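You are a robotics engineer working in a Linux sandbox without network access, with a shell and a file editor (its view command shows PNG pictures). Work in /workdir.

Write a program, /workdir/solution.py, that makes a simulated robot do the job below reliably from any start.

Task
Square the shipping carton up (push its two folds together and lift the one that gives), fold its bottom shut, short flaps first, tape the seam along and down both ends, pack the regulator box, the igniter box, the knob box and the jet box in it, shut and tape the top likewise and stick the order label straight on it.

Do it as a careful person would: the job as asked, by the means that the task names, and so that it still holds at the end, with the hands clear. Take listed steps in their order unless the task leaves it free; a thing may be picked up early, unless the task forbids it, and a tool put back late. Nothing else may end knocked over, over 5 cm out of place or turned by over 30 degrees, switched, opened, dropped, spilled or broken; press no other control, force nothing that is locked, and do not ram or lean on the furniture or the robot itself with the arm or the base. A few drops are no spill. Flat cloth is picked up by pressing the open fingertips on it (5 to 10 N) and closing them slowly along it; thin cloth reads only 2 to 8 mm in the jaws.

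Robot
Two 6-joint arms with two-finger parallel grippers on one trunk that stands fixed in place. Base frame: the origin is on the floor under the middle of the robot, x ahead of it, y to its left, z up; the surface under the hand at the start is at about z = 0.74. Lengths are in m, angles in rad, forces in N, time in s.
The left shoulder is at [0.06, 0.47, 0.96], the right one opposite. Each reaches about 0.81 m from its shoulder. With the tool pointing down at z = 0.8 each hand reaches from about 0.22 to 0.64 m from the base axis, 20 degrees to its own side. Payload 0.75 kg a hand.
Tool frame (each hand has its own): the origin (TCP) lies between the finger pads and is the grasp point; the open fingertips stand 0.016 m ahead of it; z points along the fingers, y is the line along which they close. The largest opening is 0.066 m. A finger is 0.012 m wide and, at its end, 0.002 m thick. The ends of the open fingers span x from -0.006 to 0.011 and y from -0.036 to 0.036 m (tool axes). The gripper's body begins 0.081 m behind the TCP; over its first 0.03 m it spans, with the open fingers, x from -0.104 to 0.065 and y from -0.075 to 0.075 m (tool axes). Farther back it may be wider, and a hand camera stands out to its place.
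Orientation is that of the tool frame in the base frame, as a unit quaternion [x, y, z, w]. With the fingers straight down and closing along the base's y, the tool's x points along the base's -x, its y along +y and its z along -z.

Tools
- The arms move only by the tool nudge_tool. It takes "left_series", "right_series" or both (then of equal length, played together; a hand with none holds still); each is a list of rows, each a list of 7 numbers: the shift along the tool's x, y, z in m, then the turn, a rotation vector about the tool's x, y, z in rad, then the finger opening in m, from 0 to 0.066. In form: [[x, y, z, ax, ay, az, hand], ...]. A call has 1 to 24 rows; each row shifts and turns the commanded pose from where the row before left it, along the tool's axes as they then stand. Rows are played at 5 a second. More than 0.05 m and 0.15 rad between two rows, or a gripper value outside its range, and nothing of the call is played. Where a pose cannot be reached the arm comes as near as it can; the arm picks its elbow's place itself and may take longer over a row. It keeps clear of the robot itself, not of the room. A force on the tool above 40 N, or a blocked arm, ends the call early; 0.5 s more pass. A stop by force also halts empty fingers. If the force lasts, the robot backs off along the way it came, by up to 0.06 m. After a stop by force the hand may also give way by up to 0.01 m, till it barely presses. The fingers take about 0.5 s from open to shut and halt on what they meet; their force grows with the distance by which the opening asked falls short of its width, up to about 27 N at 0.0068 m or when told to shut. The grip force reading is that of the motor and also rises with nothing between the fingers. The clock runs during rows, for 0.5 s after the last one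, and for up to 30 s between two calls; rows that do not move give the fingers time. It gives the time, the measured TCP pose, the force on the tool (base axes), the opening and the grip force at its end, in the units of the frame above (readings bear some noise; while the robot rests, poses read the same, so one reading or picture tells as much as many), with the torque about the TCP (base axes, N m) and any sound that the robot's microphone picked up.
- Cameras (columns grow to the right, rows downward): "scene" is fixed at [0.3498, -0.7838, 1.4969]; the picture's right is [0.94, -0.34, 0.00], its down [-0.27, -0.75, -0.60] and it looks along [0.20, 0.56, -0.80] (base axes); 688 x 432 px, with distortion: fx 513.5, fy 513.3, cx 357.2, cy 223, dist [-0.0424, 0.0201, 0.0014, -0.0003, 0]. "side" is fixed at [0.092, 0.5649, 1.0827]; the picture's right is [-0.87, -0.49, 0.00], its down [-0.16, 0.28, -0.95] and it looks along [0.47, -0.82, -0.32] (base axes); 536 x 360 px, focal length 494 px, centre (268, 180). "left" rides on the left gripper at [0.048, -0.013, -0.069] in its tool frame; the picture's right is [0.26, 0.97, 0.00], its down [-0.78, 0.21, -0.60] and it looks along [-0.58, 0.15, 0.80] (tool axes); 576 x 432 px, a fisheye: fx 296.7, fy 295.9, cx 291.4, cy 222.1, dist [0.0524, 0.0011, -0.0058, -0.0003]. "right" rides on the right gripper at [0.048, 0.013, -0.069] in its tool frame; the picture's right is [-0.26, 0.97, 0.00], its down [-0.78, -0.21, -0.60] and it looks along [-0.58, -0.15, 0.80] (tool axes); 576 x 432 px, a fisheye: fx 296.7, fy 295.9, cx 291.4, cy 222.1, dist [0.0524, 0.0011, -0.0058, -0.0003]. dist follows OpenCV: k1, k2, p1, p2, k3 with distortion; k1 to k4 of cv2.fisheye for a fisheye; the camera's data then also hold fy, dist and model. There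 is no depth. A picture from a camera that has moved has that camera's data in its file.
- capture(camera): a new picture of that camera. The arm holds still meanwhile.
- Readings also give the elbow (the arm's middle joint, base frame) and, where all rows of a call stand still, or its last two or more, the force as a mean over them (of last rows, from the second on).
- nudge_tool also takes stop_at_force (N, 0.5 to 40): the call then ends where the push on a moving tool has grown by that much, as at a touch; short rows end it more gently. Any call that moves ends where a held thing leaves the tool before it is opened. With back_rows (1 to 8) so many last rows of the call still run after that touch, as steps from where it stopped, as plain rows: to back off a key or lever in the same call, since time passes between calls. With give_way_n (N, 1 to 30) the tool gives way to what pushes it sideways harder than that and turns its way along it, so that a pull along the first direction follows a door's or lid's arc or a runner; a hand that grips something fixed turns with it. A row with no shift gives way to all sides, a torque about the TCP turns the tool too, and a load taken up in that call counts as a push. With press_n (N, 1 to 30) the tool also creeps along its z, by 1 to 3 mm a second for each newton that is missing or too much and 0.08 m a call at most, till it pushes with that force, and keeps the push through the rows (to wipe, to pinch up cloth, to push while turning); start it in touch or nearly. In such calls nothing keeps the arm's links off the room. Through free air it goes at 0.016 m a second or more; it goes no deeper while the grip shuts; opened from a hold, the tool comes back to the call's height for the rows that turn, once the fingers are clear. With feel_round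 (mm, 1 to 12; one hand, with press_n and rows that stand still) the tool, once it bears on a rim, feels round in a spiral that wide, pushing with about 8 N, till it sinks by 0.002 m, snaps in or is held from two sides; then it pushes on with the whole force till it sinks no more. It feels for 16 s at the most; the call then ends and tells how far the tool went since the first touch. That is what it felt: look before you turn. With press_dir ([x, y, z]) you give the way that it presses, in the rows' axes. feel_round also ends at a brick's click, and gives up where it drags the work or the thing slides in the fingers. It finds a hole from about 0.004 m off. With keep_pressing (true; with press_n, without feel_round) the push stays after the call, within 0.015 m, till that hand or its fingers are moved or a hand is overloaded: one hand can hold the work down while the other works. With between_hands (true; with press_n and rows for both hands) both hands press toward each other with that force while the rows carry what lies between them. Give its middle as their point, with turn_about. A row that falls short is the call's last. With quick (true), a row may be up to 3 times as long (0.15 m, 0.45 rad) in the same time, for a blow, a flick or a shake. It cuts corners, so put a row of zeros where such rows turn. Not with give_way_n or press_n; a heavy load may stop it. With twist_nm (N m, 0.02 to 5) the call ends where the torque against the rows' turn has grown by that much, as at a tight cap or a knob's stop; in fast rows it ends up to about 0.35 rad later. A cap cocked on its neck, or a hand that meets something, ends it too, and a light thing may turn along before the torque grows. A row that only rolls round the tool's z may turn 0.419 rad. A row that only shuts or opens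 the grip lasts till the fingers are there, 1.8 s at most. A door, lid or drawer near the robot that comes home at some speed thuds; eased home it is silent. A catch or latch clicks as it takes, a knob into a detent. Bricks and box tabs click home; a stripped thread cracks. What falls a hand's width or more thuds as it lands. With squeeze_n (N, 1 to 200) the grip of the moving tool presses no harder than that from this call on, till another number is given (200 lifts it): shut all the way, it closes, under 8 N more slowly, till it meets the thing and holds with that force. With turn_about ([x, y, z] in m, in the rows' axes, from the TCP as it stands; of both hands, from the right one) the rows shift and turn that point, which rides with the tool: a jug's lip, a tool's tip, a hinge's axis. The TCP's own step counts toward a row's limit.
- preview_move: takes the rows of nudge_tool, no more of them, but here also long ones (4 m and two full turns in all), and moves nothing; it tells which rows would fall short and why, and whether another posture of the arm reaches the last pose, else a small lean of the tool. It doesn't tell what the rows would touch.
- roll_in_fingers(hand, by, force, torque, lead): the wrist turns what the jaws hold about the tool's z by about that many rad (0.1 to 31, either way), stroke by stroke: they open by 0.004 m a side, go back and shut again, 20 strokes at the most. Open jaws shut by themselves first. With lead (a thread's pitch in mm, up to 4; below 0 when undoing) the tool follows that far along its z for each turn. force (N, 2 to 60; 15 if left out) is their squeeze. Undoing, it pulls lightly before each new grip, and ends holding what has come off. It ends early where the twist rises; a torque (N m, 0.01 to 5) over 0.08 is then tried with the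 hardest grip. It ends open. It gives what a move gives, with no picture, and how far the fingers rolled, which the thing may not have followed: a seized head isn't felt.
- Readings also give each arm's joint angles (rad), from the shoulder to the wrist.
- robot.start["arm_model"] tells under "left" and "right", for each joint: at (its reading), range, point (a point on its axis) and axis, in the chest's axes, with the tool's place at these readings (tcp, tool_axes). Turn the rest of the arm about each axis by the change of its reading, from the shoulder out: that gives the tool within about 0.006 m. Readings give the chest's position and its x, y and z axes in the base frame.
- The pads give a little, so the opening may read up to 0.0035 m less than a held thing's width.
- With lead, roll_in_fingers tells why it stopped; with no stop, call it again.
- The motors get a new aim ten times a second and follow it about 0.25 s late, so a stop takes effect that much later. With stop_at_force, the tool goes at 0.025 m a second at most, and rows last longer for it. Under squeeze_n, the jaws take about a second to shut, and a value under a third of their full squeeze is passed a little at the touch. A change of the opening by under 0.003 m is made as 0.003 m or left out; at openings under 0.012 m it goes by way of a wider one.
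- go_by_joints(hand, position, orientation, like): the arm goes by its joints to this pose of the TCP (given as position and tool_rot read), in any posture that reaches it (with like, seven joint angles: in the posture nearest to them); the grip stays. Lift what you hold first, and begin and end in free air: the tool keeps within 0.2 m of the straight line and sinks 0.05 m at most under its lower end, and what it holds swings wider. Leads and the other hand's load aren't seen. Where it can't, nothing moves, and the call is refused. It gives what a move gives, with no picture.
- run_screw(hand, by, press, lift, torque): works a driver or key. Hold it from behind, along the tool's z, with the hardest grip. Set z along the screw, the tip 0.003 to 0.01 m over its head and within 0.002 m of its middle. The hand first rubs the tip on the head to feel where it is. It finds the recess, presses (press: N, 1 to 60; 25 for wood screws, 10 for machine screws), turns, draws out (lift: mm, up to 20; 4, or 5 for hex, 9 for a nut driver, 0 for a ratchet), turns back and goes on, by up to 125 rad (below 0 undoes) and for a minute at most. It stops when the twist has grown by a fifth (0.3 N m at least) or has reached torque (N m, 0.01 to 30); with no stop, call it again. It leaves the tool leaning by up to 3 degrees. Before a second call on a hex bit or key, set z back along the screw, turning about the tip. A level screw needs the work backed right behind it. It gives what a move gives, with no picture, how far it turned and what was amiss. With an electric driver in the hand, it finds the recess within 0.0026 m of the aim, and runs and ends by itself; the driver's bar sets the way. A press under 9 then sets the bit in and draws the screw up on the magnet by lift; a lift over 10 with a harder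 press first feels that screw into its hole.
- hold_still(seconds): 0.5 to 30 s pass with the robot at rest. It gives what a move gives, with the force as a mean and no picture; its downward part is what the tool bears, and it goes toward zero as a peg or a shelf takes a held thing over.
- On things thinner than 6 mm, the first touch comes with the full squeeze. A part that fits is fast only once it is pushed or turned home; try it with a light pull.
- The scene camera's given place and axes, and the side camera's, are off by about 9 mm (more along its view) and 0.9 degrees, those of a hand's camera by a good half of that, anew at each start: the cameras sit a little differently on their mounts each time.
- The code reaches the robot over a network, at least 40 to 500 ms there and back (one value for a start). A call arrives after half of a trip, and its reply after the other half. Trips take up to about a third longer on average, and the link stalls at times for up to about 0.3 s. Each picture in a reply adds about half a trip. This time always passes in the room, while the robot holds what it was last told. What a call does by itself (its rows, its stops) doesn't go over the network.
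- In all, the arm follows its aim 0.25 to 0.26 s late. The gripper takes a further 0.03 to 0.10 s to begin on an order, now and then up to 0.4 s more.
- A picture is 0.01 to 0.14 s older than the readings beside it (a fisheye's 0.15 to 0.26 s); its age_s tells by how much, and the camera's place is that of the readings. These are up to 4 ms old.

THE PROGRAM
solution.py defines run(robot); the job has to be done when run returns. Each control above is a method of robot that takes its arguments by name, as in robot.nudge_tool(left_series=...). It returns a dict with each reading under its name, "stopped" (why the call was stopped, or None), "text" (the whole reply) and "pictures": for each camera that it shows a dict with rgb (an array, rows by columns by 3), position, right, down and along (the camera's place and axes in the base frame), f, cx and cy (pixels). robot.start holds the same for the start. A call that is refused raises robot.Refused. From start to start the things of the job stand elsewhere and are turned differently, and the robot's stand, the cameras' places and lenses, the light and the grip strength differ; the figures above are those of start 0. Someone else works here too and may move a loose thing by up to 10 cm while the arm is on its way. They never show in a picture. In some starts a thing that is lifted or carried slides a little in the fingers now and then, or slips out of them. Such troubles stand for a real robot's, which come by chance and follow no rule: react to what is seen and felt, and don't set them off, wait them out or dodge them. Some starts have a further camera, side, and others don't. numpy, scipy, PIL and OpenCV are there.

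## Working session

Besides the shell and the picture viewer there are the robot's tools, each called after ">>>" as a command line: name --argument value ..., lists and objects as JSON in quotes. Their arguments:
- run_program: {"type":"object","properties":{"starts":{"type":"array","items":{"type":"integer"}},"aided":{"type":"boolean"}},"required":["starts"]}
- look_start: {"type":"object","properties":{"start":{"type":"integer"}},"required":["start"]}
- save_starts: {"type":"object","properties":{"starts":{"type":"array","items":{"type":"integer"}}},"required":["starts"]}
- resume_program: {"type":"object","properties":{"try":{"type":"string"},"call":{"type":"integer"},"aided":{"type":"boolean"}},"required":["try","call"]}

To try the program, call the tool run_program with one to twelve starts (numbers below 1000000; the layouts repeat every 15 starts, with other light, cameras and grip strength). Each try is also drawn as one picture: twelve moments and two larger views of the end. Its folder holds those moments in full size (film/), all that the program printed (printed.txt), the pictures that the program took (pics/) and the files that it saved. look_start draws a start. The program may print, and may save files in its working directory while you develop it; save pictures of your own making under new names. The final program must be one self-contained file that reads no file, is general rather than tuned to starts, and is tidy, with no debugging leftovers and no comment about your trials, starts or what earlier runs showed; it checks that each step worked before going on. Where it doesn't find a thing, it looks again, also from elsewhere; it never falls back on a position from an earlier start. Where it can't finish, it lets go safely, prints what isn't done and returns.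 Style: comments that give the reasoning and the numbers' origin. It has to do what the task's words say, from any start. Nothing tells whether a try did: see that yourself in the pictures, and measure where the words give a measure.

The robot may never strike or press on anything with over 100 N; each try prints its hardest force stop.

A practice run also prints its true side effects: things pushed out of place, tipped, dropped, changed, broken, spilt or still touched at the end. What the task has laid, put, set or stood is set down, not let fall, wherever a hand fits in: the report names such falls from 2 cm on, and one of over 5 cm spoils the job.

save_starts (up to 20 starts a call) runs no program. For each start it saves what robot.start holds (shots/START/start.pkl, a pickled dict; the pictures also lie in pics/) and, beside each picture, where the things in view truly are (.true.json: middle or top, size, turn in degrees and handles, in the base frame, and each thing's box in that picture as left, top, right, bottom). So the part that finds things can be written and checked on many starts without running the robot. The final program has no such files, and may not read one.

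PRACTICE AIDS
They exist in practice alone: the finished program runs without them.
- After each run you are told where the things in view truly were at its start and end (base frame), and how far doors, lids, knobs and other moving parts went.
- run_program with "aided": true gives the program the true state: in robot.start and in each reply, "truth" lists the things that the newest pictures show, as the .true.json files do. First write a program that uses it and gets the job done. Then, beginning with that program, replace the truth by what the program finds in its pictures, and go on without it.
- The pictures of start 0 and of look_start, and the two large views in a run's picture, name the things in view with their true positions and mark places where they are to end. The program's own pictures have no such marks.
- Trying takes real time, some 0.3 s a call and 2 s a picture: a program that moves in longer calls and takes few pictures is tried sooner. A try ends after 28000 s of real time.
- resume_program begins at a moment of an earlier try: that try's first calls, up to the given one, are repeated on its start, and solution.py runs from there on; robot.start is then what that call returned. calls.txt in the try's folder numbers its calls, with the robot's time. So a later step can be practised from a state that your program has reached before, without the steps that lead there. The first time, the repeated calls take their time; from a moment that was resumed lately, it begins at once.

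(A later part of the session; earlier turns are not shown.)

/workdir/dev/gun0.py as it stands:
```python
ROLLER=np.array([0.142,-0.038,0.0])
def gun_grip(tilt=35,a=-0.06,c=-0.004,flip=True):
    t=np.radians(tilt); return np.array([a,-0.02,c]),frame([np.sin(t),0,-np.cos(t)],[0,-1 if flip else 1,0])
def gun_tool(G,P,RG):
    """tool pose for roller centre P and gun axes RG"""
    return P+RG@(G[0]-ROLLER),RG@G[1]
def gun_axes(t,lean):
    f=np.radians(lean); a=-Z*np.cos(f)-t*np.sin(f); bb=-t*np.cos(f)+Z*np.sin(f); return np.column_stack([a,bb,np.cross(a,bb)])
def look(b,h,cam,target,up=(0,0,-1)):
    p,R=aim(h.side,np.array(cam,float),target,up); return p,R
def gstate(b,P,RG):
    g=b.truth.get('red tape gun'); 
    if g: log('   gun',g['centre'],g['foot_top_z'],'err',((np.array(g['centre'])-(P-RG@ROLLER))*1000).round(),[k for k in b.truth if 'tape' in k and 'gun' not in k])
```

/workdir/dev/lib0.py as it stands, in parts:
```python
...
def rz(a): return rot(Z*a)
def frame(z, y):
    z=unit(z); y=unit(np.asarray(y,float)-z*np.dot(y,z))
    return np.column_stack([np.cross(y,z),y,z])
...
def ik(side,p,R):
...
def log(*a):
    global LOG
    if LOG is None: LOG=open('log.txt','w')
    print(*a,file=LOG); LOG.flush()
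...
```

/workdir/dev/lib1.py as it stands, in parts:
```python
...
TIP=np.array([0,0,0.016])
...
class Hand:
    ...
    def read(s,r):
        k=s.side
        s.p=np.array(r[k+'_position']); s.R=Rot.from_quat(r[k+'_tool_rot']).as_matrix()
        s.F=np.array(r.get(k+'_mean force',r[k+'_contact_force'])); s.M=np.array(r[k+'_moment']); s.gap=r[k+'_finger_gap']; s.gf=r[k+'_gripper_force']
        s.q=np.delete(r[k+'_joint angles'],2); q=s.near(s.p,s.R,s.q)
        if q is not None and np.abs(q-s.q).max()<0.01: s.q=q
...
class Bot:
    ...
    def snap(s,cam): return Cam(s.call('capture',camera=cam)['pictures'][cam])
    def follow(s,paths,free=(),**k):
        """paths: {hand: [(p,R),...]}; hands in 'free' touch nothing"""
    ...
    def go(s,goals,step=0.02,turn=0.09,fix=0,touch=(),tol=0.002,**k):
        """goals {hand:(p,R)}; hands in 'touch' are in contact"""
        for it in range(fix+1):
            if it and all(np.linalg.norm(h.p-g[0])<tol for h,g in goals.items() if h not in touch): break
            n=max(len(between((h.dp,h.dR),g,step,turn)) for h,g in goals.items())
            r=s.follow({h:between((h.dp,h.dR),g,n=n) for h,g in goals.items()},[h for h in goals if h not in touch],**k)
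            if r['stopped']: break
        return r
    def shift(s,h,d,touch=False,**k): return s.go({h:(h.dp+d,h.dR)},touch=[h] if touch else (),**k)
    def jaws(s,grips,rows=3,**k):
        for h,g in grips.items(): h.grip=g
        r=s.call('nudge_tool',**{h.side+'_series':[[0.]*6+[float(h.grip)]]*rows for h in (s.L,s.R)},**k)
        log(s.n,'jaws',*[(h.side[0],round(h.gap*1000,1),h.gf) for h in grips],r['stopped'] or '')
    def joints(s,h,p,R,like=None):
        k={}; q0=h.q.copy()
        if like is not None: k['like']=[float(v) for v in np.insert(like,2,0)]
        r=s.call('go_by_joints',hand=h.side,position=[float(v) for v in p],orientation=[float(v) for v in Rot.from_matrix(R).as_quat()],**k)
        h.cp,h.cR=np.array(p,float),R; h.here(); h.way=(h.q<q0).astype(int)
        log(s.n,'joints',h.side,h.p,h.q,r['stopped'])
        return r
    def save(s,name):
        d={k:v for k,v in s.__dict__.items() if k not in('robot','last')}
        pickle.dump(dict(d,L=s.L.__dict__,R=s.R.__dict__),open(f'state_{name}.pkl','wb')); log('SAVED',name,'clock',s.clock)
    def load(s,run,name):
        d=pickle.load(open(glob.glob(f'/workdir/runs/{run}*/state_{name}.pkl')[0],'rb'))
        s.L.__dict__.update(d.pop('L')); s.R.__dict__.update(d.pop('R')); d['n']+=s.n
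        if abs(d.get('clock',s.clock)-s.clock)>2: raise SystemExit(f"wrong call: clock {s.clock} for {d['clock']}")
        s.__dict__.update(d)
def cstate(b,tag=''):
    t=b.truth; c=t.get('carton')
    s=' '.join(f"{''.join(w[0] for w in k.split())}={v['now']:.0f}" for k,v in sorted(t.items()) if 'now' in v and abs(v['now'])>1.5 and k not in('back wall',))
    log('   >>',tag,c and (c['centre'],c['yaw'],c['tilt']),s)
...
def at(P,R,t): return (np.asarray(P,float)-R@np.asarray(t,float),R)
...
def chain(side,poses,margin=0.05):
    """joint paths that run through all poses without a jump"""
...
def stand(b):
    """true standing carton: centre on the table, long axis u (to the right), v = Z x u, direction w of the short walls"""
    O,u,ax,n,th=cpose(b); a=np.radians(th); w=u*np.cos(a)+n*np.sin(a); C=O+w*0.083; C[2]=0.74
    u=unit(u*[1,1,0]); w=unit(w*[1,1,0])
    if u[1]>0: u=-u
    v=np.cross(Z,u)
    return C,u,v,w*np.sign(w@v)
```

View /tmp/m.png

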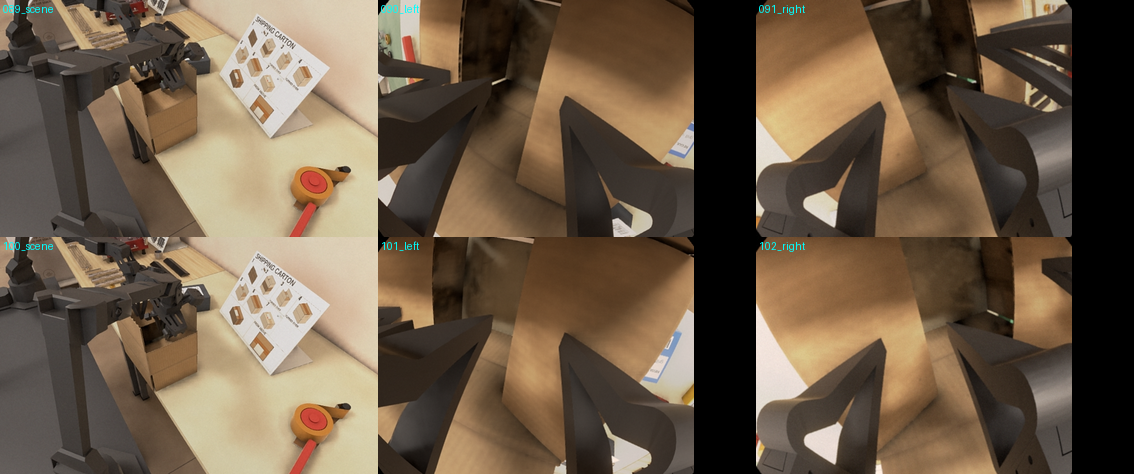

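```bash
cd /workdir/dev; cat > e17.py <<'E'
def run(robot):
    b=Bot(robot); b.load('033','d'); L,R=b.L,b.R
    b.go({h:(h.dp+Z*0.1,h.dR) for h in(L,R)})
    C,u,v,w=stand(b); zh=0.874+0.051; g=L.grip=R.grip=0.04; S={L:-1,R:1}; sg={}
    def pose(h,f,r=0.062,tau=10,beta=45,out=0.002,e=0.03,k=None):
        s=S[h]; f=np.radians(f); t=np.radians(tau); be=np.radians(beta); k=k or sg[h]
        P=C*[1,1,0]+Z*zh+v*s*0.085+u*s*e+r*(Z*np.cos(f)-s*v*np.sin(f))+out*(s*v*np.cos(f)+Z*np.sin(f))
        return at(P,frame(-v*s*np.sin(t)-(Z*np.cos(be)+u*s*np.sin(be))*np.cos(t),v*s*k),[0,k*g/2,0.016])
    for h in(L,R):
        c=[(ch,k) for k in(1,-1) if pose(h,0,k=k)[1][2,0]<0 for ch in chain(h.side,[pose(h,f,k=k) for f in range(0,91,10)])]
        ch,sg[h]=min(c,key=lambda k:np.abs(k[0][0]-h.q).sum()); log(ch[0],ch[-1]); p,Rr=pose(h,0,out=0.012)
        b.joints(h,p+Z*0.06,Rr,like=ch[0])
    b.go({h:pose(h,0,out=0.012) for h in S},fix=1); cstate(b); b.mem['st']=(C,u,v,w); b.save('a')
    def fold(f0,f1):
        b.follow({h:[pose(h,f) for f in np.linspace(f0,f1,int(abs(f1-f0)/4)+2)] for h in S}); cstate(b,f1)
    for f0,f1 in((-8,5),(5,10),(10,20),(20,30),(30,40),(40,50),(50,70),(70,90)):
        fold(f0,f1)
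        if f1==30: b.snap('scene'); b.snap('left'); b.snap('right')
    b.snap('scene'); b.snap('left'); b.snap('right'); b.save('b')
    for f0,f1 in((90,100),(100,70),(70,30)): fold(f0,f1)
    b.save('c')
E
./mk lib0.py cam0.py lib1.py e17.py
```

```text
(no output)
```

>>> resume_program --try "033_start8" --call 86 --aided true

```text
start 8: the program ran to its end; ended at 199 s after 22 calls; force stops 3, the hardest at 41 N; side effects: spares back bottom is still touched; spares front bottom is still touched; picture: runs/034_start8/film.png
truly, at the start (base frame, m): shipping carton middle [0.439, -0.166, 0.742], turned -84.0 degrees; regulator box middle [0.401, 0.112, 0.759], turned -75.0 degrees; shipping carton inside top [0.395, -0.171, 0.828], turned -84.0 degrees; igniter box middle [0.501, 0.209, 0.755], turned 177.0 degrees; knob box middle [0.501, 0.091, 0.759], turned -97.0 degrees; jet box middle [0.434, 0.291, 0.753], turned -87.0 degrees; order label middle [0.668, 0.168, 0.815], turned -108.0 degrees; shipping carton left wall middle [0.436, -0.132, 0.749], turned to 2.0 degrees (shut 90.0, open 0.0); shipping carton left bottom flap middle [0.346, -0.14, 0.749], turned to 0.0 degrees (shut 90.0, open 0.0); shipping carton front bottom flap middle [0.346, -0.176, 0.742], turned to 0.0 degrees (shut 90.0, open 0.0); shipping carton left top flap middle [0.525, -0.123, 0.749], turned to 0.0 degrees (shut 90.0, open 0.0); shipping carton back wall middle [0.456, -0.336, 0.752], turned to 178.0 degrees (shut 90.0, open 0.0); shipping carton front top flap middle [0.532, -0.157, 0.742], turned to 0.0 degrees (shut 90.0, open 0.0); shipping carton back bottom flap middle [0.363, -0.345, 0.752], turned to 0.0 degrees (shut 90.0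, open 0.0); shipping carton right wall middle [0.459, -0.371, 0.745], turned to 2.0 degrees (shut 90.0, open 0.0); shipping carton right bottom flap middle [0.37, -0.379, 0.745], turned to -0.0 degrees (shut 90.0, open 0.0)
truly, at the end (base frame, m): shipping carton middle [0.287, -0.079, 0.906], turned -99.0 degrees; regulator box middle [0.395, 0.129, 0.759], turned -79.0 degrees; shipping carton inside top [0.377, -0.092, 0.942], turned -99.0 degrees; igniter box middle [0.501, 0.209, 0.755], turned 177.0 degrees; knob box middle [0.501, 0.091, 0.759], turned -97.0 degrees; jet box middle [0.434, 0.291, 0.753], turned -87.0 degrees; order label middle [0.668, 0.168, 0.815], turned -108.0 degrees; shipping carton front bottom flap middle [0.3, -0.078, 0.999], turned to 4.4 degrees (shut 90.0, open 0.0); shipping carton back bottom flap middle [0.466, -0.106, 0.982], turned to 2.1 degrees (shut 90.0, open 0.0); shipping carton right bottom flap middle [0.367, -0.172, 0.96], turned to 72.0 degrees (shut 90.0, open 0.0); shipping carton left bottom flap middle [0.392, -0.011, 0.96], turned to 64.2 degrees (shut 90.0, open 0.0); shipping carton back wall middle [0.458, -0.108, 0.889], turned to 90.5 degrees (shut 90.0, open 0.0); shipping carton right wall middle [0.354, -0.214, 0.902], turned to 89.5 degrees (shut 90.0, open 0.0); shipping carton left wall middle [0.392, 0.027, 0.893], turned to 89.5 degrees (shut 90.0, open 0.0); shipping carton back top flap middle [0.449, -0.11, 0.796], turned to -1.4 degrees (shut 90.0, open 0.0); shipping carton front top flap middle [0.278, -0.081, 0.813], turned to 0.5 degrees (shut 90.0, open 0.0)
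truly, parts that move: shipping carton left wall turns from 90 (shut) to 0 (open) degrees: 2 at the start, 2 to 91.6 on the way, 89.5 at the end; shipping carton left bottom flap turns from 90 (shut) to 0 (open) degrees: 0 at the start, 0 to 116.5 on the way, 64.2 at the end; shipping carton front bottom flap turns from 90 (shut) to 0 (open) degrees: 0 at the start, 0 to 6.5 on the way, 4.4 at the end; shipping carton left top flap turns from 90 (shut) to 0 (open) degrees: 0 at the start, -0.8 to 2.9 on the way, 1.3 at the end; shipping carton back wall turns from 90 (shut) to 0 (open) degrees: 178 at the start, 88.4 to 178 on the way, 90.5 at the end; shipping carton front top flap turns from 90 (shut) to 0 (open) degrees: 0 at the start, 0 to 0.5 on the way, 0.5 at the end; shipping carton back bottom flap turns from 90 (shut) to 0 (open) degrees: 0 at the start, -2.7 to 4.8 on the way, 2.1 at the end; shipping carton right wall turns from 90 (shut) to 0 (open) degrees: 2 at the start, 2 to 91.6 on the way, 89.5 at the end
```

```bash
cd /workdir/dev; ./lg '>>|SAVED|UNR|stop' 150; ./lg ' r \[' 200 | sed 's/.*miss //;s/\] \[.*F/]/;s/ g.*//' | tr '\n' ';' ; ./pm 3 0.55 'right|scene|left' 6
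```

```text
 >> ([0.302, -0.084, 0.872], -87.0, 89) lbf=64 lw=88 rbf=72 rw=88
SAVED a 034_start8 call 91
 >> 5 ([0.299, -0.084, 0.872], -91.0, 89) bbf=2 fbf=2 lbf=64 lw=92 rbf=72 rw=92
 >> 10 ([0.299, -0.085, 0.872], -91.0, 89) bbf=4 fbf=5 lbf=64 lw=91 rbf=72 rw=91
 >> 20 ([0.297, -0.089, 0.872], -91.0, 88) bbf=4 fbf=6 lbf=64 lw=90 rbf=72 rw=90
 >> 30 ([0.296, -0.092, 0.872], -92.0, 88) bbf=5 fbf=6 lbf=64 lw=90 rbf=72 rw=90
 >> 40 ([0.295, -0.097, 0.872], -92.0, 88) bbf=5 fbf=6 lbf=64 lw=90 rbf=72 rw=90
 >> 50 ([0.295, -0.1, 0.871], -92.0, 88) bbf=5 fbf=6 lbf=65 lw=90 rbf=72 rw=90
70 l [0.316 -0.064 0.994] miss [-56 -25 32] [-2 2 -4] F [-2 -1 0] g 44.5 stopped in row 6 (left hand): the force on the tool passed its limit at 40 N 
 >> 70 ([0.294, -0.101, 0.872], -93.0, 88) bbf=4 fbf=6 lbf=65 lw=90 rbf=72 rw=90
71 l [0.314 -0.069 0.984] miss [-63 -30 43] [-3 1 -5] F [-2 1 -2] g 42.2 stopped in row 5 (right hand): the force on the tool passed its limit at 40 N
 >> 90 ([0.294, -0.1, 0.872], -95.0, 88) bbf=4 fbf=5 lbf=64 lw=90 rbf=72 rw=90
SAVED b 034_start8 call 102
75 l [0.312 -0.074 0.971] miss [-64 -34 41] [-4 1 -6] F [-2 2 4] g 40.3 stopped in row 5 (right hand): the force on the tool passed its limit at 41 N 
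 >> 100 ([0.295, -0.099, 0.872], -96.0, 88) bbf=5 btf=4 fbf=4 lbf=64 lw=90 rbf=72 rw=90
 >> 70 ([0.288, -0.094, 0.873], -99.0, 89) bbf=4 fbf=6 lbf=64 lw=90 rbf=72 rw=90
 >> 30 ([0.287, -0.079, 0.906], -99.0, 96) bbf=2 fbf=4 lbf=64 lw=90 rbf=72 rw=90
SAVED c 034_start8 call 108
[2 -3 -2] [-6 -3 -3];[-1 -1 -10] [1 0 2];[1 0 0] [0 0 -3];[2 -2 -2] [10 2 0];[5 -4 -2] [12 2 0];[12 -9 1] [19 1 1];[19 -14 4] [24 -2 3];[26 -19 10] [26 -5 3];[32 -21 16] [34 -5 8];[44 -26 35] [-2 -2 -2];[47 -24 44] [-1 -1 -2];[44 -23 44] [-2 0 5];[35 -24 15] [18 -4 -3];[20 -14 -4] [5 -1 -5];(1134, 474)
```

View /tmp/m.png

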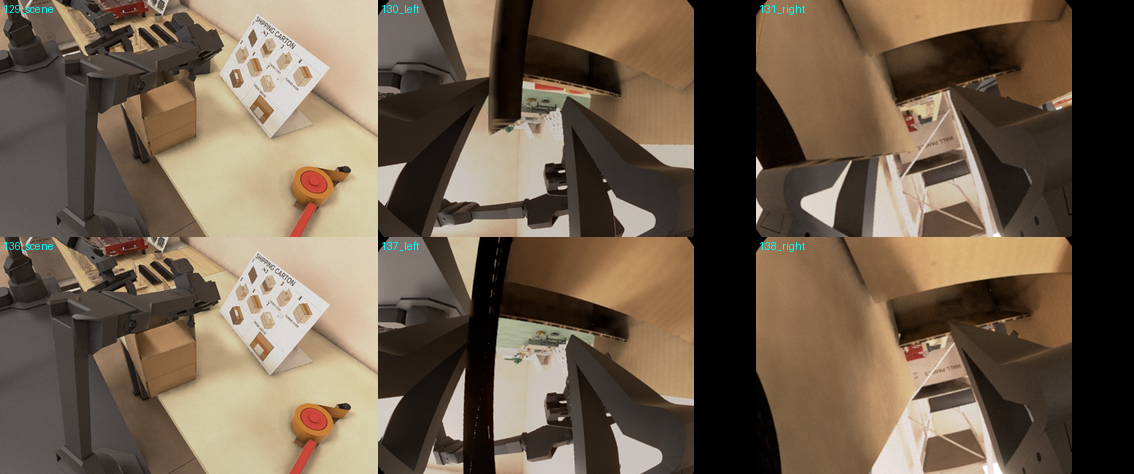

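```bash
cd /workdir/dev; cat > e18.py <<'E'
def run(robot):
    b=Bot(robot); b.load('033','d'); L,R=b.L,b.R
    b.go({h:(h.dp+Z*0.05,h.dR) for h in(L,R)})
    C,u,v,w=stand(b); zh=0.875+0.047; S={L:-1,R:1}; sg={h:np.sign(h.R[:,1]@u*S[h]) for h in S}
    def pose(h,g,d,tau=5,out=0.005,e=0.015):
        s=S[h]; t=np.radians(tau); k=sg[h]
        P=C*[1,1,0]+Z*(zh-d)+u*s*(0.119+out)-v*e
        return at(P,frame(-u*s*np.sin(t)-Z*np.cos(t),u*s*k),[0,k*g/2,0.016])
    def to(g,d,**k):
        L.grip=R.grip=g; b.go({h:pose(h,g,d) for h in S},**k); cstate(b,(g,d,L.gap,R.gap))
    to(0.055,-0.04,fix=1)
    for d in(0,0.02,0.035): to(0.055,d,touch=[L,R],step=0.006)
    b.snap('scene'); b.snap('left'); b.snap('right')
    for g in(0.045,0.038,0.032,0.026,0.02): to(g,0.035,touch=[L,R],step=0.002)
    b.snap('scene'); b.snap('left'); b.snap('right')
    to(0.055,0.035,touch=[L,R],step=0.004); to(0.055,-0.05,step=0.01); b.save('a')
E
./mk lib0.py cam0.py lib1.py e18.py
```

```text
(no output)
```

>>> resume_program --try "033_start8" --call 86 --aided true

```text
start 8: the program ran to its end; ended at 204 s after 19 calls; force stops 6, the hardest at 48 N; side effects: none; picture: runs/035_start8/film.png
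truly, at the start (base frame, m): shipping carton middle [0.439, -0.166, 0.742], turned -84.0 degrees; regulator box middle [0.401, 0.112, 0.759], turned -75.0 degrees; shipping carton inside top [0.395, -0.171, 0.828], turned -84.0 degrees; igniter box middle [0.501, 0.209, 0.755], turned 177.0 degrees; knob box middle [0.501, 0.091, 0.759], turned -97.0 degrees; jet box middle [0.434, 0.291, 0.753], turned -87.0 degrees; order label middle [0.668, 0.168, 0.815], turned -108.0 degrees; shipping carton left wall middle [0.436, -0.132, 0.749], turned to 2.0 degrees (shut 90.0, open 0.0); shipping carton left bottom flap middle [0.346, -0.14, 0.749], turned to 0.0 degrees (shut 90.0, open 0.0); shipping carton front bottom flap middle [0.346, -0.176, 0.742], turned to 0.0 degrees (shut 90.0, open 0.0); shipping carton left top flap middle [0.525, -0.123, 0.749], turned to 0.0 degrees (shut 90.0, open 0.0); shipping carton back wall middle [0.456, -0.336, 0.752], turned to 178.0 degrees (shut 90.0, open 0.0); shipping carton front top flap middle [0.532, -0.157, 0.742], turned to 0.0 degrees (shut 90.0, open 0.0); shipping carton back bottom flap middle [0.363, -0.345, 0.752], turned to 0.0 degrees (shut 90.0, open 0.0); shipping carton right wall middle [0.459, -0.371, 0.745], turned to 2.0 degrees (shut 90.0, open 0.0); shipping carton right bottom flap middle [0.37, -0.379, 0.745], turned to -0.0 degrees (shut 90.0, open 0.0)
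truly, at the end (base frame, m): shipping carton middle [0.301, -0.071, 0.872], turned -88.0 degrees; regulator box middle [0.395, 0.129, 0.759], turned -79.0 degrees; shipping carton inside top [0.387, -0.068, 0.919], turned -88.0 degrees; igniter box middle [0.501, 0.209, 0.755], turned 177.0 degrees; knob box middle [0.501, 0.091, 0.759], turned -97.0 degrees; jet box middle [0.434, 0.291, 0.753], turned -87.0 degrees; order label middle [0.668, 0.168, 0.815], turned -108.0 degrees; shipping carton right bottom flap middle [0.391, -0.152, 0.935], turned to 72.1 degrees (shut 90.0, open 0.0); shipping carton left bottom flap middle [0.383, 0.007, 0.925], turned to 85.3 degrees (shut 90.0, open 0.0); shipping carton front bottom flap middle [0.298, -0.071, 0.966], turned to -1.2 degrees (shut 90.0, open 0.0); shipping carton right wall middle [0.392, -0.194, 0.875], turned to 87.7 degrees (shut 90.0, open 0.0); shipping carton left wall middle [0.385, 0.05, 0.874], turned to 87.7 degrees (shut 90.0, open 0.0); shipping carton back bottom flap middle [0.474, -0.072, 0.97], turned to -1.4 degrees (shut 90.0, open 0.0); shipping carton back wall middle [0.475, -0.072, 0.877], turned to 92.3 degrees (shut 90.0, open 0.0); shipping carton right top flap middle [0.394, -0.193, 0.785], turned to 1.1 degrees (shut 90.0, open 0.0); shipping carton left top flap middle [0.387, 0.051, 0.784], turned to -1.2 degrees (shut 90.0, open 0.0)
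truly, parts that move: shipping carton left wall turns from 90 (shut) to 0 (open) degrees: 2 at the start, 2 to 88.2 on the way, 87.7 at the end; shipping carton left bottom flap turns from 90 (shut) to 0 (open) degrees: 0 at the start, 0 to 145.1 on the way, 85.3 at the end; shipping carton front bottom flap turns from 90 (shut) to 0 (open) degrees: 0 at the start, -1.2 to 0.5 on the way, -1.2 at the end; shipping carton left top flap turns from 90 (shut) to 0 (open) degrees: 0 at the start, -3 to 1.9 on the way, -1.2 at the end; shipping carton back wall turns from 90 (shut) to 0 (open) degrees: 178 at the start, 91.8 to 178 on the way, 92.3 at the end; shipping carton front top flap turns from 90 (shut) to 0 (open) degrees: 0 at the start, 0 to 0 on the way, 0 at the end; shipping carton back bottom flap turns from 90 (shut) to 0 (open) degrees: 0 at the start, -1.6 to 0 on the way, -1.4 at the end; shipping carton right wall turns from 90 (shut) to 0 (open) degrees: 2 at the start, 2 to 88.2 on the way, 87.7 at the end
```

```bash
cd /workdir/dev; ./lg '>>|SAVED|UNR|stop' 150; ./lg ' r \[' 200 | sed 's/.*miss //;s/\] \[.*F/]/;s/ g.*//' | tr '\n' ';' ; ./pm 3 0.55 'right|scene|left' 6
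```

```text
 >> (0.055, -0.04, 0.0551, 0.0555) ([0.302, -0.084, 0.872], -87.0, 89) lbf=64 lw=88 rbf=72 rw=88
 >> (0.055, 0, 0.0551, 0.0555) ([0.302, -0.084, 0.872], -87.0, 89) lbf=84 lw=88 rbf=83 rw=88
 >> (0.055, 0.02, 0.0555, 0.0562) ([0.303, -0.084, 0.872], -87.0, 89) lbf=83 lw=88 rbf=86 rw=88
61 l [0.367 0.015 0.942] miss [2 0 36] [-1 -2 0] F [-3 6 1] g 55.1 stopped in row 3 (right hand): the force on the tool passed its limit at 48 N (the 
 >> (0.055, 0.035, 0.0551, 0.0555) ([0.305, -0.083, 0.872], -87.0, 89) lbf=83 lw=88 rbf=85 rw=88
65 l [0.369 0.017 0.942] miss [4 -2 37] [-3 -2 0] F [-2 3 6] g 45.6 stopped in row 16 (right hand): the force on the tool passed its limit at 44 N (th
 >> (0.045, 0.035, 0.0456, 0.0448) ([0.307, -0.081, 0.872], -87.0, 89) lbf=86 lw=88 rbf=85 rw=88
66 l [0.37 0.019 0.941] miss [5 -4 36] [-3 -2 0] F [-2 3 8] g 38.8 stopped in row 17 (right hand): the force on the tool passed its limit at 43 N (the
 >> (0.038, 0.035, 0.0388, 0.038) ([0.308, -0.08, 0.872], -87.0, 89) lbf=93 ltf=2 lw=88 rbf=85 rw=88
67 l [0.371 0.021 0.938] miss [6 -5 33] [-4 -2 0] F [1 -1 8] g 31.2 stopped in row 17 (right hand): the force on the tool passed its limit at 44 N (th
 >> (0.032, 0.035, 0.0312, 0.0319) ([0.308, -0.079, 0.872], -87.0, 89) lbf=105 ltf=2 lw=88 rbf=85 rw=88
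68 l [0.372 0.026 0.928] miss [7 -3 24] [-3 -2 1] F [1 -2 6] g 26.2 stopped in row 17 (right hand): the force on the tool passed its limit at 44 N (th
 >> (0.026, 0.035, 0.0262, 0.0262) ([0.309, -0.077, 0.872], -87.0, 89) lbf=140 ltf=2 lw=88 rbf=85 rw=88
69 l [0.373 0.03 0.927] miss [9 -2 23] [-3 -2 1] F [2 -3 6] g 19.8 stopped in row 19 (right hand): the force on the tool passed its limit at 40 N (the
 >> (0.02, 0.035, 0.0198, 0.0201) ([0.31, -0.077, 0.872], -87.0, 89) lbf=145 ltf=2 lw=88 rbf=86 rw=88
 >> (0.055, 0.035, 0.0555, 0.0551) ([0.307, -0.07, 0.872], -88.0, 89) bbf=-2 lbf=140 ltf=-3 lw=88 rbf=121 rtf=2 rw=88
 >> (0.055, -0.05, 0.0547, 0.0551) ([0.301, -0.071, 0.872], -88.0, 89) lbf=85 lw=88 rbf=72 rw=88
SAVED a 035_start8 call 105
[2 -2 -1] [1 1 -3];[0 -1 -1] [-2 -1 1];[0 0 -2] [-2 -1 0];[1 1 0] [0 2 3];[3 0 17] [-4 -4 31];[4 0 33] [-2 -1 0];[6 2 33] [-2 -2 6];[7 3 33] [-3 -2 4];[8 4 33] [-3 0 5];[8 6 33] [-2 0 6];[10 6 33] [-3 -1 5];[3 -1 4] [-4 -5 4];[0 0 -1] [0 0 -4];(1134, 474)
```

```bash
cd /workdir/dev; python3 - <<'E'
s=open('e18.py').read()
s=s.replace("out=0.005,e=0.015","out=0.008,e=0.015").replace("0.119+out","0.124+out").replace("0.055","0.064").replace("for g in(0.045,0.038,0.032,0.026,0.02)","for g in(0.045,0.034,0.026,0.02,0.014)")
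s=s.replace("    b.snap('scene'); b.snap('left'); b.snap('right')\n","",1).replace("def run(robot):\n    b=Bot(robot); b.load('033','d');","def over(b):\n   ")
t=open('e17.py').read().replace("def run(robot):\n    b=Bot(robot); b.load('033','d');","def longs(b):\n   ").replace("b.save('a')","b.save('a2')").replace("v*s*0.085","v*s*0.087").replace("Z*0.1,","Z*0.05,")
t=t.replace("        if f1==30: b.snap('scene'); b.snap('left'); b.snap('right')\n","        if f1==20 and b.truth['front bottom flap']['now']<12: return\n").replace("((90,100),(100,70),(70,30))","((90,100),)")
open('e19.py','w').write(s+t+"def run(robot):\n    b=Bot(robot); b.load('033','d'); over(b); longs(b)\n")
E
sed -i 's/C=O+w\*0.083/C=O+w*0.087/' lib1.py; ./mk lib0.py cam0.py lib1.py e19.py
```

```text
(no output)
```

>>> resume_program --try "033_start8" --call 86 --aided true

```text
start 8: the program ran to its end; ended at 204 s after 24 calls; force stops 0; side effects: spares back bottom is still touched; spares front bottom is still touched; picture: runs/036_start8/film.png
truly, at the start (base frame, m): shipping carton middle [0.439, -0.166, 0.742], turned -84.0 degrees; regulator box middle [0.401, 0.112, 0.759], turned -75.0 degrees; shipping carton inside top [0.395, -0.171, 0.828], turned -84.0 degrees; igniter box middle [0.501, 0.209, 0.755], turned 177.0 degrees; knob box middle [0.501, 0.091, 0.759], turned -97.0 degrees; jet box middle [0.434, 0.291, 0.753], turned -87.0 degrees; order label middle [0.668, 0.168, 0.815], turned -108.0 degrees; shipping carton left wall middle [0.436, -0.132, 0.749], turned to 2.0 degrees (shut 90.0, open 0.0); shipping carton left bottom flap middle [0.346, -0.14, 0.749], turned to 0.0 degrees (shut 90.0, open 0.0); shipping carton front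 bottom flap middle [0.346, -0.176, 0.742], turned to 0.0 degrees (shut 90.0, open 0.0); shipping carton left top flap middle [0.525, -0.123, 0.749], turned to 0.0 degrees (shut 90.0, open 0.0); shipping carton back wall middle [0.456, -0.336, 0.752], turned to 178.0 degrees (shut 90.0, open 0.0); shipping carton front top flap middle [0.532, -0.157, 0.742], turned to 0.0 degrees (shut 90.0, open 0.0); shipping carton back bottom flap middle [0.363, -0.345, 0.752], turned to 0.0 degrees (shut 90.0, open 0.0); shipping carton right wall middle [0.459, -0.371, 0.745], turned to 2.0 degrees (shut 90.0, open 0.0); shipping carton right bottom flap middle [0.37, -0.379, 0.745], turned to -0.0 degrees (shut 90.0, open 0.0)
truly, at the end (base frame, m): shipping carton middle [0.302, -0.085, 0.872], turned -91.0 degrees; regulator box middle [0.395, 0.129, 0.759], turned -79.0 degrees; shipping carton inside top [0.388, -0.087, 0.919], turned -91.0 degrees; igniter box middle [0.501, 0.209, 0.755], turned 177.0 degrees; knob box middle [0.501, 0.091, 0.759], turned -97.0 degrees; jet box middle [0.434, 0.291, 0.753], turned -87.0 degrees; order label middle [0.668, 0.168, 0.815], turned -108.0 degrees; shipping carton back bottom flap middle [0.466, -0.083, 0.97], turned to 9.5 degrees (shut 90.0, open 0.0); shipping carton front bottom flap middle [0.307, -0.085, 0.966], turned to 9.4 degrees (shut 90.0, open 0.0); shipping carton left bottom flap middle [0.391, -0.005, 0.924], turned to 86.5 degrees (shut 90.0, open 0.0); shipping carton right bottom flap middle [0.385, -0.163, 0.922], turned to 89.0 degrees (shut 90.0, open 0.0); shipping carton back wall middle [0.476, -0.083, 0.877], turned to 88.2 degrees (shut 90.0, open 0.0); shipping carton left wall middle [0.392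, 0.038, 0.874], turned to 91.8 degrees (shut 90.0, open 0.0); shipping carton right wall middle [0.386, -0.206, 0.874], turned to 91.8 degrees (shut 90.0, open 0.0); shipping carton front top flap middle [0.303, -0.085, 0.778], turned to -1.4 degrees (shut 90.0, open 0.0); shipping carton back top flap middle [0.477, -0.083, 0.783], turned to 0.8 degrees (shut 90.0, open 0.0)
truly, parts that move: shipping carton left wall turns from 90 (shut) to 0 (open) degrees: 2 at the start, 2 to 92 on the way, 91.8 at the end; shipping carton left bottom flap turns from 90 (shut) to 0 (open) degrees: 0 at the start, 0 to 155.5 on the way, 86.5 at the end; shipping carton front bottom flap turns from 90 (shut) to 0 (open) degrees: 0 at the start, 0 to 9.4 on the way, 9.4 at the end; shipping carton left top flap turns from 90 (shut) to 0 (open) degrees: 0 at the start, 0 to 1.3 on the way, 1.2 at the end; shipping carton back wall turns from 90 (shut) to 0 (open) degrees: 178 at the start, 88 to 178 on the way, 88.2 at the end; shipping carton front top flap turns from 90 (shut) to 0 (open) degrees: 0 at the start, -1.5 to 0 on the way, -1.4 at the end; shipping carton back bottom flap turns from 90 (shut) to 0 (open) degrees: 0 at the start, -0.5 to 9.5 on the way, 9.5 at the end; shipping carton right wall turns from 90 (shut) to 0 (open) degrees: 2 at the start, 2 to 92 on the way, 91.8 at the end
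```

```bash
cd /workdir/dev; ./lg '>>|SAVED|UNR|stop' 150; ./lg ' r \[' 200 | sed 's/.*miss //;s/\] \[.*F/]/;s/ g.*//' | tr '\n' ';' ; ./pm 3 0.55 'right|scene|left' 6
```

```text
 >> (0.064, -0.04, 0.0638, 0.0646) ([0.302, -0.084, 0.872], -87.0, 89) lbf=64 lw=88 rbf=72 rw=88
 >> (0.064, 0, 0.0642, 0.0646) ([0.302, -0.084, 0.872], -87.0, 89) lbf=82 lw=88 rbf=82 rw=88
 >> (0.064, 0.02, 0.0638, 0.0642) ([0.302, -0.083, 0.872], -87.0, 89) lbf=101 lw=88 rbf=102 rw=88
 >> (0.064, 0.035, 0.0638, 0.0646) ([0.303, -0.083, 0.872], -87.0, 89) lbf=106 lw=88 rbf=108 rw=88
 >> (0.045, 0.035, 0.0456, 0.046) ([0.302, -0.085, 0.872], -87.0, 89) lbf=113 lw=88 rbf=116 rw=88
 >> (0.034, 0.035, 0.0346, 0.0327) ([0.302, -0.084, 0.872], -86.0, 89) lbf=121 lw=87 rbf=126 rw=87
64 l [0.368 0.033 0.915] miss [0 -4 11] [-2 -1 0] F [-2 0 -1] g 25.8 stopped in row 3 (right hand): the held thing left the tool; the commanded pose i
 >> (0.026, 0.035, 0.0258, 0.0247) ([0.303, -0.083, 0.872], -86.0, 89) bbf=2 lbf=132 lw=87 rbf=136 rw=87
65 l [0.37 0.036 0.916] miss [2 -5 13] [-2 -1 0] F [-6 5 -5] g 18.2 stopped in row 2 (right hand): the held thing left the tool; the commanded pose is
 >> (0.02, 0.035, 0.0182, 0.0209) ([0.304, -0.083, 0.873], -86.0, 89) lbf=144 lw=87 rbf=143 rw=87
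66 l [0.371 0.038 0.914] miss [4 -6 10] [-1 -1 0] F [-2 1 2] g 12.9 stopped in row 5 (left hand): the held thing left the tool; the commanded pose is 
 >> (0.014, 0.035, 0.0129, 0.0129) ([0.305, -0.084, 0.872], -87.0, 89) bbf=2 lbf=156 lw=88 rbf=157 rw=88
 >> (0.064, 0.035, 0.0635, 0.0642) ([0.305, -0.084, 0.872], -87.0, 89) lbf=109 lw=88 rbf=111 rw=88
 >> (0.064, -0.05, 0.0638, 0.0642) ([0.301, -0.084, 0.872], -86.0, 89) lbf=86 lw=88 rbf=89 rw=88
SAVED a 036_start8 call 102
 >> ([0.301, -0.084, 0.872], -86.0, 89) lbf=86 lw=88 rbf=89 rw=88
SAVED a2 036_start8 call 107
 >> 5 ([0.303, -0.084, 0.872], -87.0, 89) bbf=2 lbf=86 lw=88 rbf=89 rw=88
 >> 10 ([0.302, -0.083, 0.872], -91.0, 89) bbf=3 fbf=3 lbf=86 lw=92 rbf=89 rw=92
 >> 20 ([0.302, -0.085, 0.872], -91.0, 89) bbf=9 fbf=9 lbf=86 lw=92 rbf=89 rw=92
[2 -2 -1] [1 1 -3];[1 -1 -1] [-1 -1 2];[0 2 1] [-3 -2 -1];[0 0 0] [0 2 3];[1 0 1] [0 0 4];[4 1 8] [0 -2 12];[2 5 9] [6 8 5];[2 5 8] [6 10 3];[2 5 8] [-1 -2 -1];[4 6 8] [-2 -2 4];[4 5 8] [-2 -3 1];[6 -4 7] [-4 -8 7];[-1 0 -1] [1 0 -3];[0 1 0] [0 1 -3];[0 -1 -12] [1 0 2];[-1 0 1] [1 0 -3];[2 -1 0] [11 4 0];[3 -2 0] [11 4 0];[7 -5 2] [14 2 1];(1134, 237)
```

View /tmp/m.png

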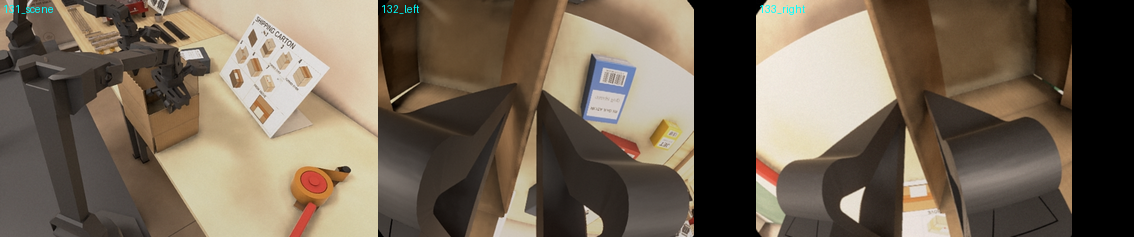

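```bash
cd /workdir/dev; cat > e20.py <<'E'
def run(robot):
    b=Bot(robot); b.load('036','a2'); L,R=b.L,b.R
    C,u,v,w=b.mem['st']; zh=0.874+0.051; S={L:-1,R:1}; sg={h:np.sign(h.R[:,1]@v*S[h]) for h in S}
    def pose(h,f,r=0.062,tau=10,beta=45,out=0.0,e=0.025,g=0.04):
        s=S[h]; f=np.radians(f); t=np.radians(tau); be=np.radians(beta); k=sg[h]
        P=C*[1,1,0]+Z*zh+v*s*0.087+u*s*e+r*(Z*np.cos(f)-s*v*np.sin(f))+out*(s*v*np.cos(f)+Z*np.sin(f))
        return at(P,frame(-v*s*np.sin(t)-(Z*np.cos(be)+u*s*np.sin(be))*np.cos(t),v*s*k),[0,k*g/2,0.016])
    def fold(f0,f1):
        b.follow({h:[pose(h,f,r=np.interp(f,[40,90],[0.066,0.053])) for f in np.linspace(f0,f1,int(abs(f1-f0)/4)+2)] for h in S}); cstate(b,f1)
    for f0,f1 in((-8,10),(10,20),(20,35),(35,50),(50,70),(70,90),(90,98)):
        fold(f0,f1)
        if b.last['stopped']: return
    b.snap('scene'); b.snap('left'); b.snap('right'); b.save('b')
    L.grip=0.066; b.go({L:pose(L,98,r=0.053,g=0.066)},touch=[L],step=0.004); b.go({L:pose(L,98,r=0.053,g=0.066,tau=0)},touch=[L]); cstate(b)
    b.shift(R,-R.dR[:,2]*0.08); cstate(b); b.snap('scene'); b.snap('left'); b.snap('right'); b.save('c')
    b.shift(L,Z*0.07); cstate(b); b.save('d')
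E
./mk lib0.py cam0.py lib1.py e20.py
```

```text
(no output)
```

>>> resume_program --try "036_start8" --call 107 --aided true

```text
start 8: the program ran to its end; ended at 219 s after 17 calls; force stops 0; side effects: spares back bottom is still touched; picture: runs/037_start8/film.png
truly, at the start (base frame, m): shipping carton middle [0.439, -0.166, 0.742], turned -84.0 degrees; regulator box middle [0.401, 0.112, 0.759], turned -75.0 degrees; shipping carton inside top [0.395, -0.171, 0.828], turned -84.0 degrees; igniter box middle [0.501, 0.209, 0.755], turned 177.0 degrees; knob box middle [0.501, 0.091, 0.759], turned -97.0 degrees; jet box middle [0.434, 0.291, 0.753], turned -87.0 degrees; order label middle [0.668, 0.168, 0.815], turned -108.0 degrees; shipping carton left wall middle [0.436, -0.132, 0.749], turned to 2.0 degrees (shut 90.0, open 0.0); shipping carton left bottom flap middle [0.346, -0.14, 0.749], turned to 0.0 degrees (shut 90.0, open 0.0); shipping carton front bottom flap middle [0.346, -0.176, 0.742], turned to 0.0 degrees (shut 90.0, open 0.0); shipping carton left top flap middle [0.525, -0.123, 0.749], turned to 0.0 degrees (shut 90.0, open 0.0); shipping carton back wall middle [0.456, -0.336, 0.752], turned to 178.0 degrees (shut 90.0, open 0.0); shipping carton front top flap middle [0.532, -0.157, 0.742], turned to 0.0 degrees (shut 90.0, open 0.0); shipping carton back bottom flap middle [0.363, -0.345, 0.752], turned to 0.0 degrees (shut 90.0, open 0.0); shipping carton right wall middle [0.459, -0.371, 0.745], turned to 2.0 degrees (shut 90.0, open 0.0); shipping carton right bottom flap middle [0.37, -0.379, 0.745], turned to -0.0 degrees (shut 90.0, open 0.0)
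truly, at the end (base frame, m): shipping carton middle [0.303, -0.08, 0.872], turned -92.0 degrees; regulator box middle [0.395, 0.129, 0.759], turned -79.0 degrees; shipping carton inside top [0.389, -0.083, 0.919], turned -92.0 degrees; igniter box middle [0.501, 0.209, 0.755], turned 177.0 degrees; knob box middle [0.501, 0.091, 0.759], turned -97.0 degrees; jet box middle [0.434, 0.291, 0.753], turned -87.0 degrees; order label middle [0.668, 0.168, 0.815], turned -108.0 degrees; shipping carton front bottom flap middle [0.335, -0.081, 0.95], turned to 52.6 degrees (shut 90.0, open 0.0); shipping carton right bottom flap middle [0.386, -0.16, 0.922], turned to 89.1 degrees (shut 90.0, open 0.0); shipping carton back bottom flap middle [0.439, -0.082, 0.95], turned to 57.0 degrees (shut 90.0, open 0.0); shipping carton left bottom flap middle [0.391, -0.003, 0.923], turned to 88.2 degrees (shut 90.0, open 0.0); shipping carton right wall middle [0.386, -0.204, 0.874], turned to 90.5 degrees (shut 90.0, open 0.0); shipping carton left wall middle [0.393, 0.04, 0.875], turned to 90.5 degrees (shut 90.0, open 0.0); shipping carton back wall middle [0.477, -0.084, 0.877], turned to 89.5 degrees (shut 90.0, open 0.0); shipping carton right top flap middle [0.388, -0.204, 0.784], turned to -0.1 degrees (shut 90.0, open 0.0); shipping carton left top flap middle [0.396, 0.038, 0.785], turned to 2.0 degrees (shut 90.0, open 0.0)
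truly, parts that move: shipping carton left wall turns from 90 (shut) to 0 (open) degrees: 2 at the start, 2 to 91.9 on the way, 90.5 at the end; shipping carton left bottom flap turns from 90 (shut) to 0 (open) degrees: 0 at the start, 0 to 155.5 on the way, 88.2 at the end; shipping carton front bottom flap turns from 90 (shut) to 0 (open) degrees: 0 at the start, 0 to 90.3 on the way, 52.6 at the end; shipping carton left top flap turns from 90 (shut) to 0 (open) degrees: 0 at the start, 0 to 3.6 on the way, 2 at the end; shipping carton back wall turns from 90 (shut) to 0 (open) degrees: 178 at the start, 88.1 to 178 on the way, 89.5 at the end; shipping carton front top flap turns from 90 (shut) to 0 (open) degrees: 0 at the start, -1.5 to 0 on the way, -1.4 at the end; shipping carton back bottom flap turns from 90 (shut) to 0 (open) degrees: 0 at the start, -0.5 to 90.3 on the way, 57 at the end; shipping carton right wall turns from 90 (shut) to 0 (open) degrees: 2 at the start, 2 to 91.9 on the way, 90.5 at the end
```

```bash
cd /workdir/dev; ./lg '>>|SAVED|UNR|stop' 150; ./lg ' r \[' 200 | sed 's/.*miss //;s/\] \[.*F/]/;s/ g.*//' | tr '\n' ';' ; ./pm 3 0.55 'right|scene|left' 6
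```

```text
 >> 10 ([0.303, -0.084, 0.872], -90.0, 89) bbf=5 fbf=5 lbf=86 lw=92 rbf=89 rw=92
 >> 20 ([0.302, -0.085, 0.872], -91.0, 89) bbf=12 fbf=12 lbf=86 lw=92 rbf=89 rw=92
 >> 35 ([0.301, -0.085, 0.872], -91.0, 89) bbf=24 fbf=26 lbf=87 lw=91 rbf=89 rw=91
 >> 50 ([0.301, -0.084, 0.872], -92.0, 89) bbf=38 fbf=46 lbf=88 lw=91 rbf=89 rw=91
 >> 70 ([0.3, -0.08, 0.872], -92.0, 89) bbf=66 fbf=70 lbf=89 ltf=4 lw=90 rbf=89 rw=90
 >> 90 ([0.304, -0.08, 0.872], -92.0, 89) bbf=90 btf=2 fbf=90 lbf=90 lw=90 rbf=90 rw=90
 >> 98 ([0.304, -0.08, 0.872], -92.0, 89) bbf=90 btf=2 fbf=90 lbf=90 lw=90 rbf=90 rw=90
SAVED b 037_start8 call 114
 >> ([0.304, -0.08, 0.872], -92.0, 89) bbf=90 btf=2 fbf=90 lbf=90 ltf=3 lw=90 rbf=90 rw=90
 >> ([0.304, -0.08, 0.872], -92.0, 89) bbf=88 fbf=90 lbf=90 ltf=3 lw=90 rbf=90 rw=90
SAVED c 037_start8 call 120
 >> ([0.303, -0.08, 0.872], -92.0, 89) bbf=57 fbf=53 lbf=88 ltf=2 lw=90 rbf=89 rw=90
SAVED d 037_start8 call 124
[5 -3 0] [11 4 1];[8 -5 2] [14 3 2];[10 -6 6] [13 2 3];[9 -6 11] [10 1 6];[4 -1 8] [1 -4 10];[1 2 8] [0 0 8];[2 4 14] [2 0 14];[0 -1 0] [0 1 -4];(1134, 474)
```

View /tmp/m.png

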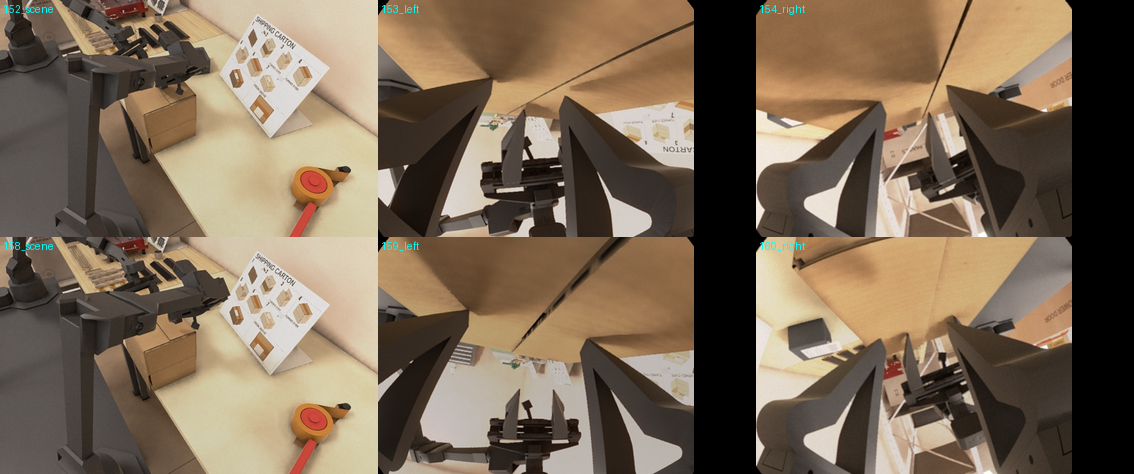

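```bash
cd /workdir/dev; cat > e21.py <<'E'
def run(robot):
    b=Bot(robot); b.load('037','d'); L,R=b.L,b.R
    b.shift(R,Z*0.08-Y*0.1)
    C,u,v,w=stand(b); k=np.sign(L.R[:,1]@v); zt=0.9285
    def hold(C,u,dz,e=0.095,be=50):
        be=np.radians(be); return at(C*[1,1,0]+Z*(zt+dz)-u*e,frame(-Z*np.cos(be)+u*np.sin(be),np.cross(Z,u)*k),TIP)
    b.go({L:hold(C,u,0.07)},fix=1); b.go({L:hold(C,u,-0.012)},touch=[L],step=0.006); cstate(b)
    b.go({L:hold(np.array([0.405,-0.2,0]),-Y,-0.012)},touch=[L],step=0.008); cstate(b); b.snap('scene')
    Cg=np.array([0.61,-0.595,0.769]); RG=rz(np.radians(18)); G=gun_grip(25); b.mem['G']=G
    p,Rt=Cg+RG@G[0],RG@G[1]; log(ik('right',p,Rt))
    C,u,v,w=stand(b); t=-u; P=C*[1,1,0]+u*(0.124+0.012+0.04)+Z*0.865; b.mem['st']=(C,u,v,w)
    p1,R1=gun_tool(G,P,gun_axes(t,0))
    path=[gun_tool(G,C*[1,1,0]+t*s+Z*z,gun_axes(t,f)) for s,z,f in((-0.176,0.865,0),(-0.136,0.94,5),(0,0.94,20),(0.136,0.94,40),(0.136,0.87,45))]
    ch=chain('right',path[:3]); log([c.round(1) for c in ch],len(chain('right',path)))
    b.joints(R,p+Z*0.14,Rt); R.grip=0.05
    b.go({R:(p+Z*0.05,Rt)},fix=1); b.snap('right'); log(b.truth.get('red tape gun'))
    b.go({R:(p,Rt)},step=0.01,fix=1); b.jaws({R:0})
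    b.shift(R,Z*0.12,step=0.01); b.shift(R,Z*0.15)
    b.joints(R,p1+u*0.1+Z*0.05,R1,like=ch[0][0]); b.go({R:(p1,R1)},fix=1); b.snap('scene'); b.snap('right'); b.snap('left'); gstate(b,P,gun_axes(t,0)); cstate(b); b.save('a')
    def mv(s,z,f,**k):
        P=C*[1,1,0]+t*s+Z*z; RG=gun_axes(t,f); b.go({R:gun_tool(G,P,RG)},touch=[R],step=0.005,**k); gstate(b,P,RG); cstate(b,(s,z,f))
    mv(-0.145,0.865,0); mv(-0.13,0.865,0); b.snap('right'); b.snap('scene')
    mv(-0.13,0.90,0); mv(-0.13,0.925,0); b.snap('right'); mv(-0.118,0.937,5); mv(-0.08,0.932,10);  b.snap('right'); b.snap('scene'); mv(-0.02,0.932,10); b.snap('right'); b.snap('scene'); b.snap('left'); b.save('b')
E
./mk lib0.py cam0.py lib1.py gun0.py e21.py
```

```text
(no output)
```

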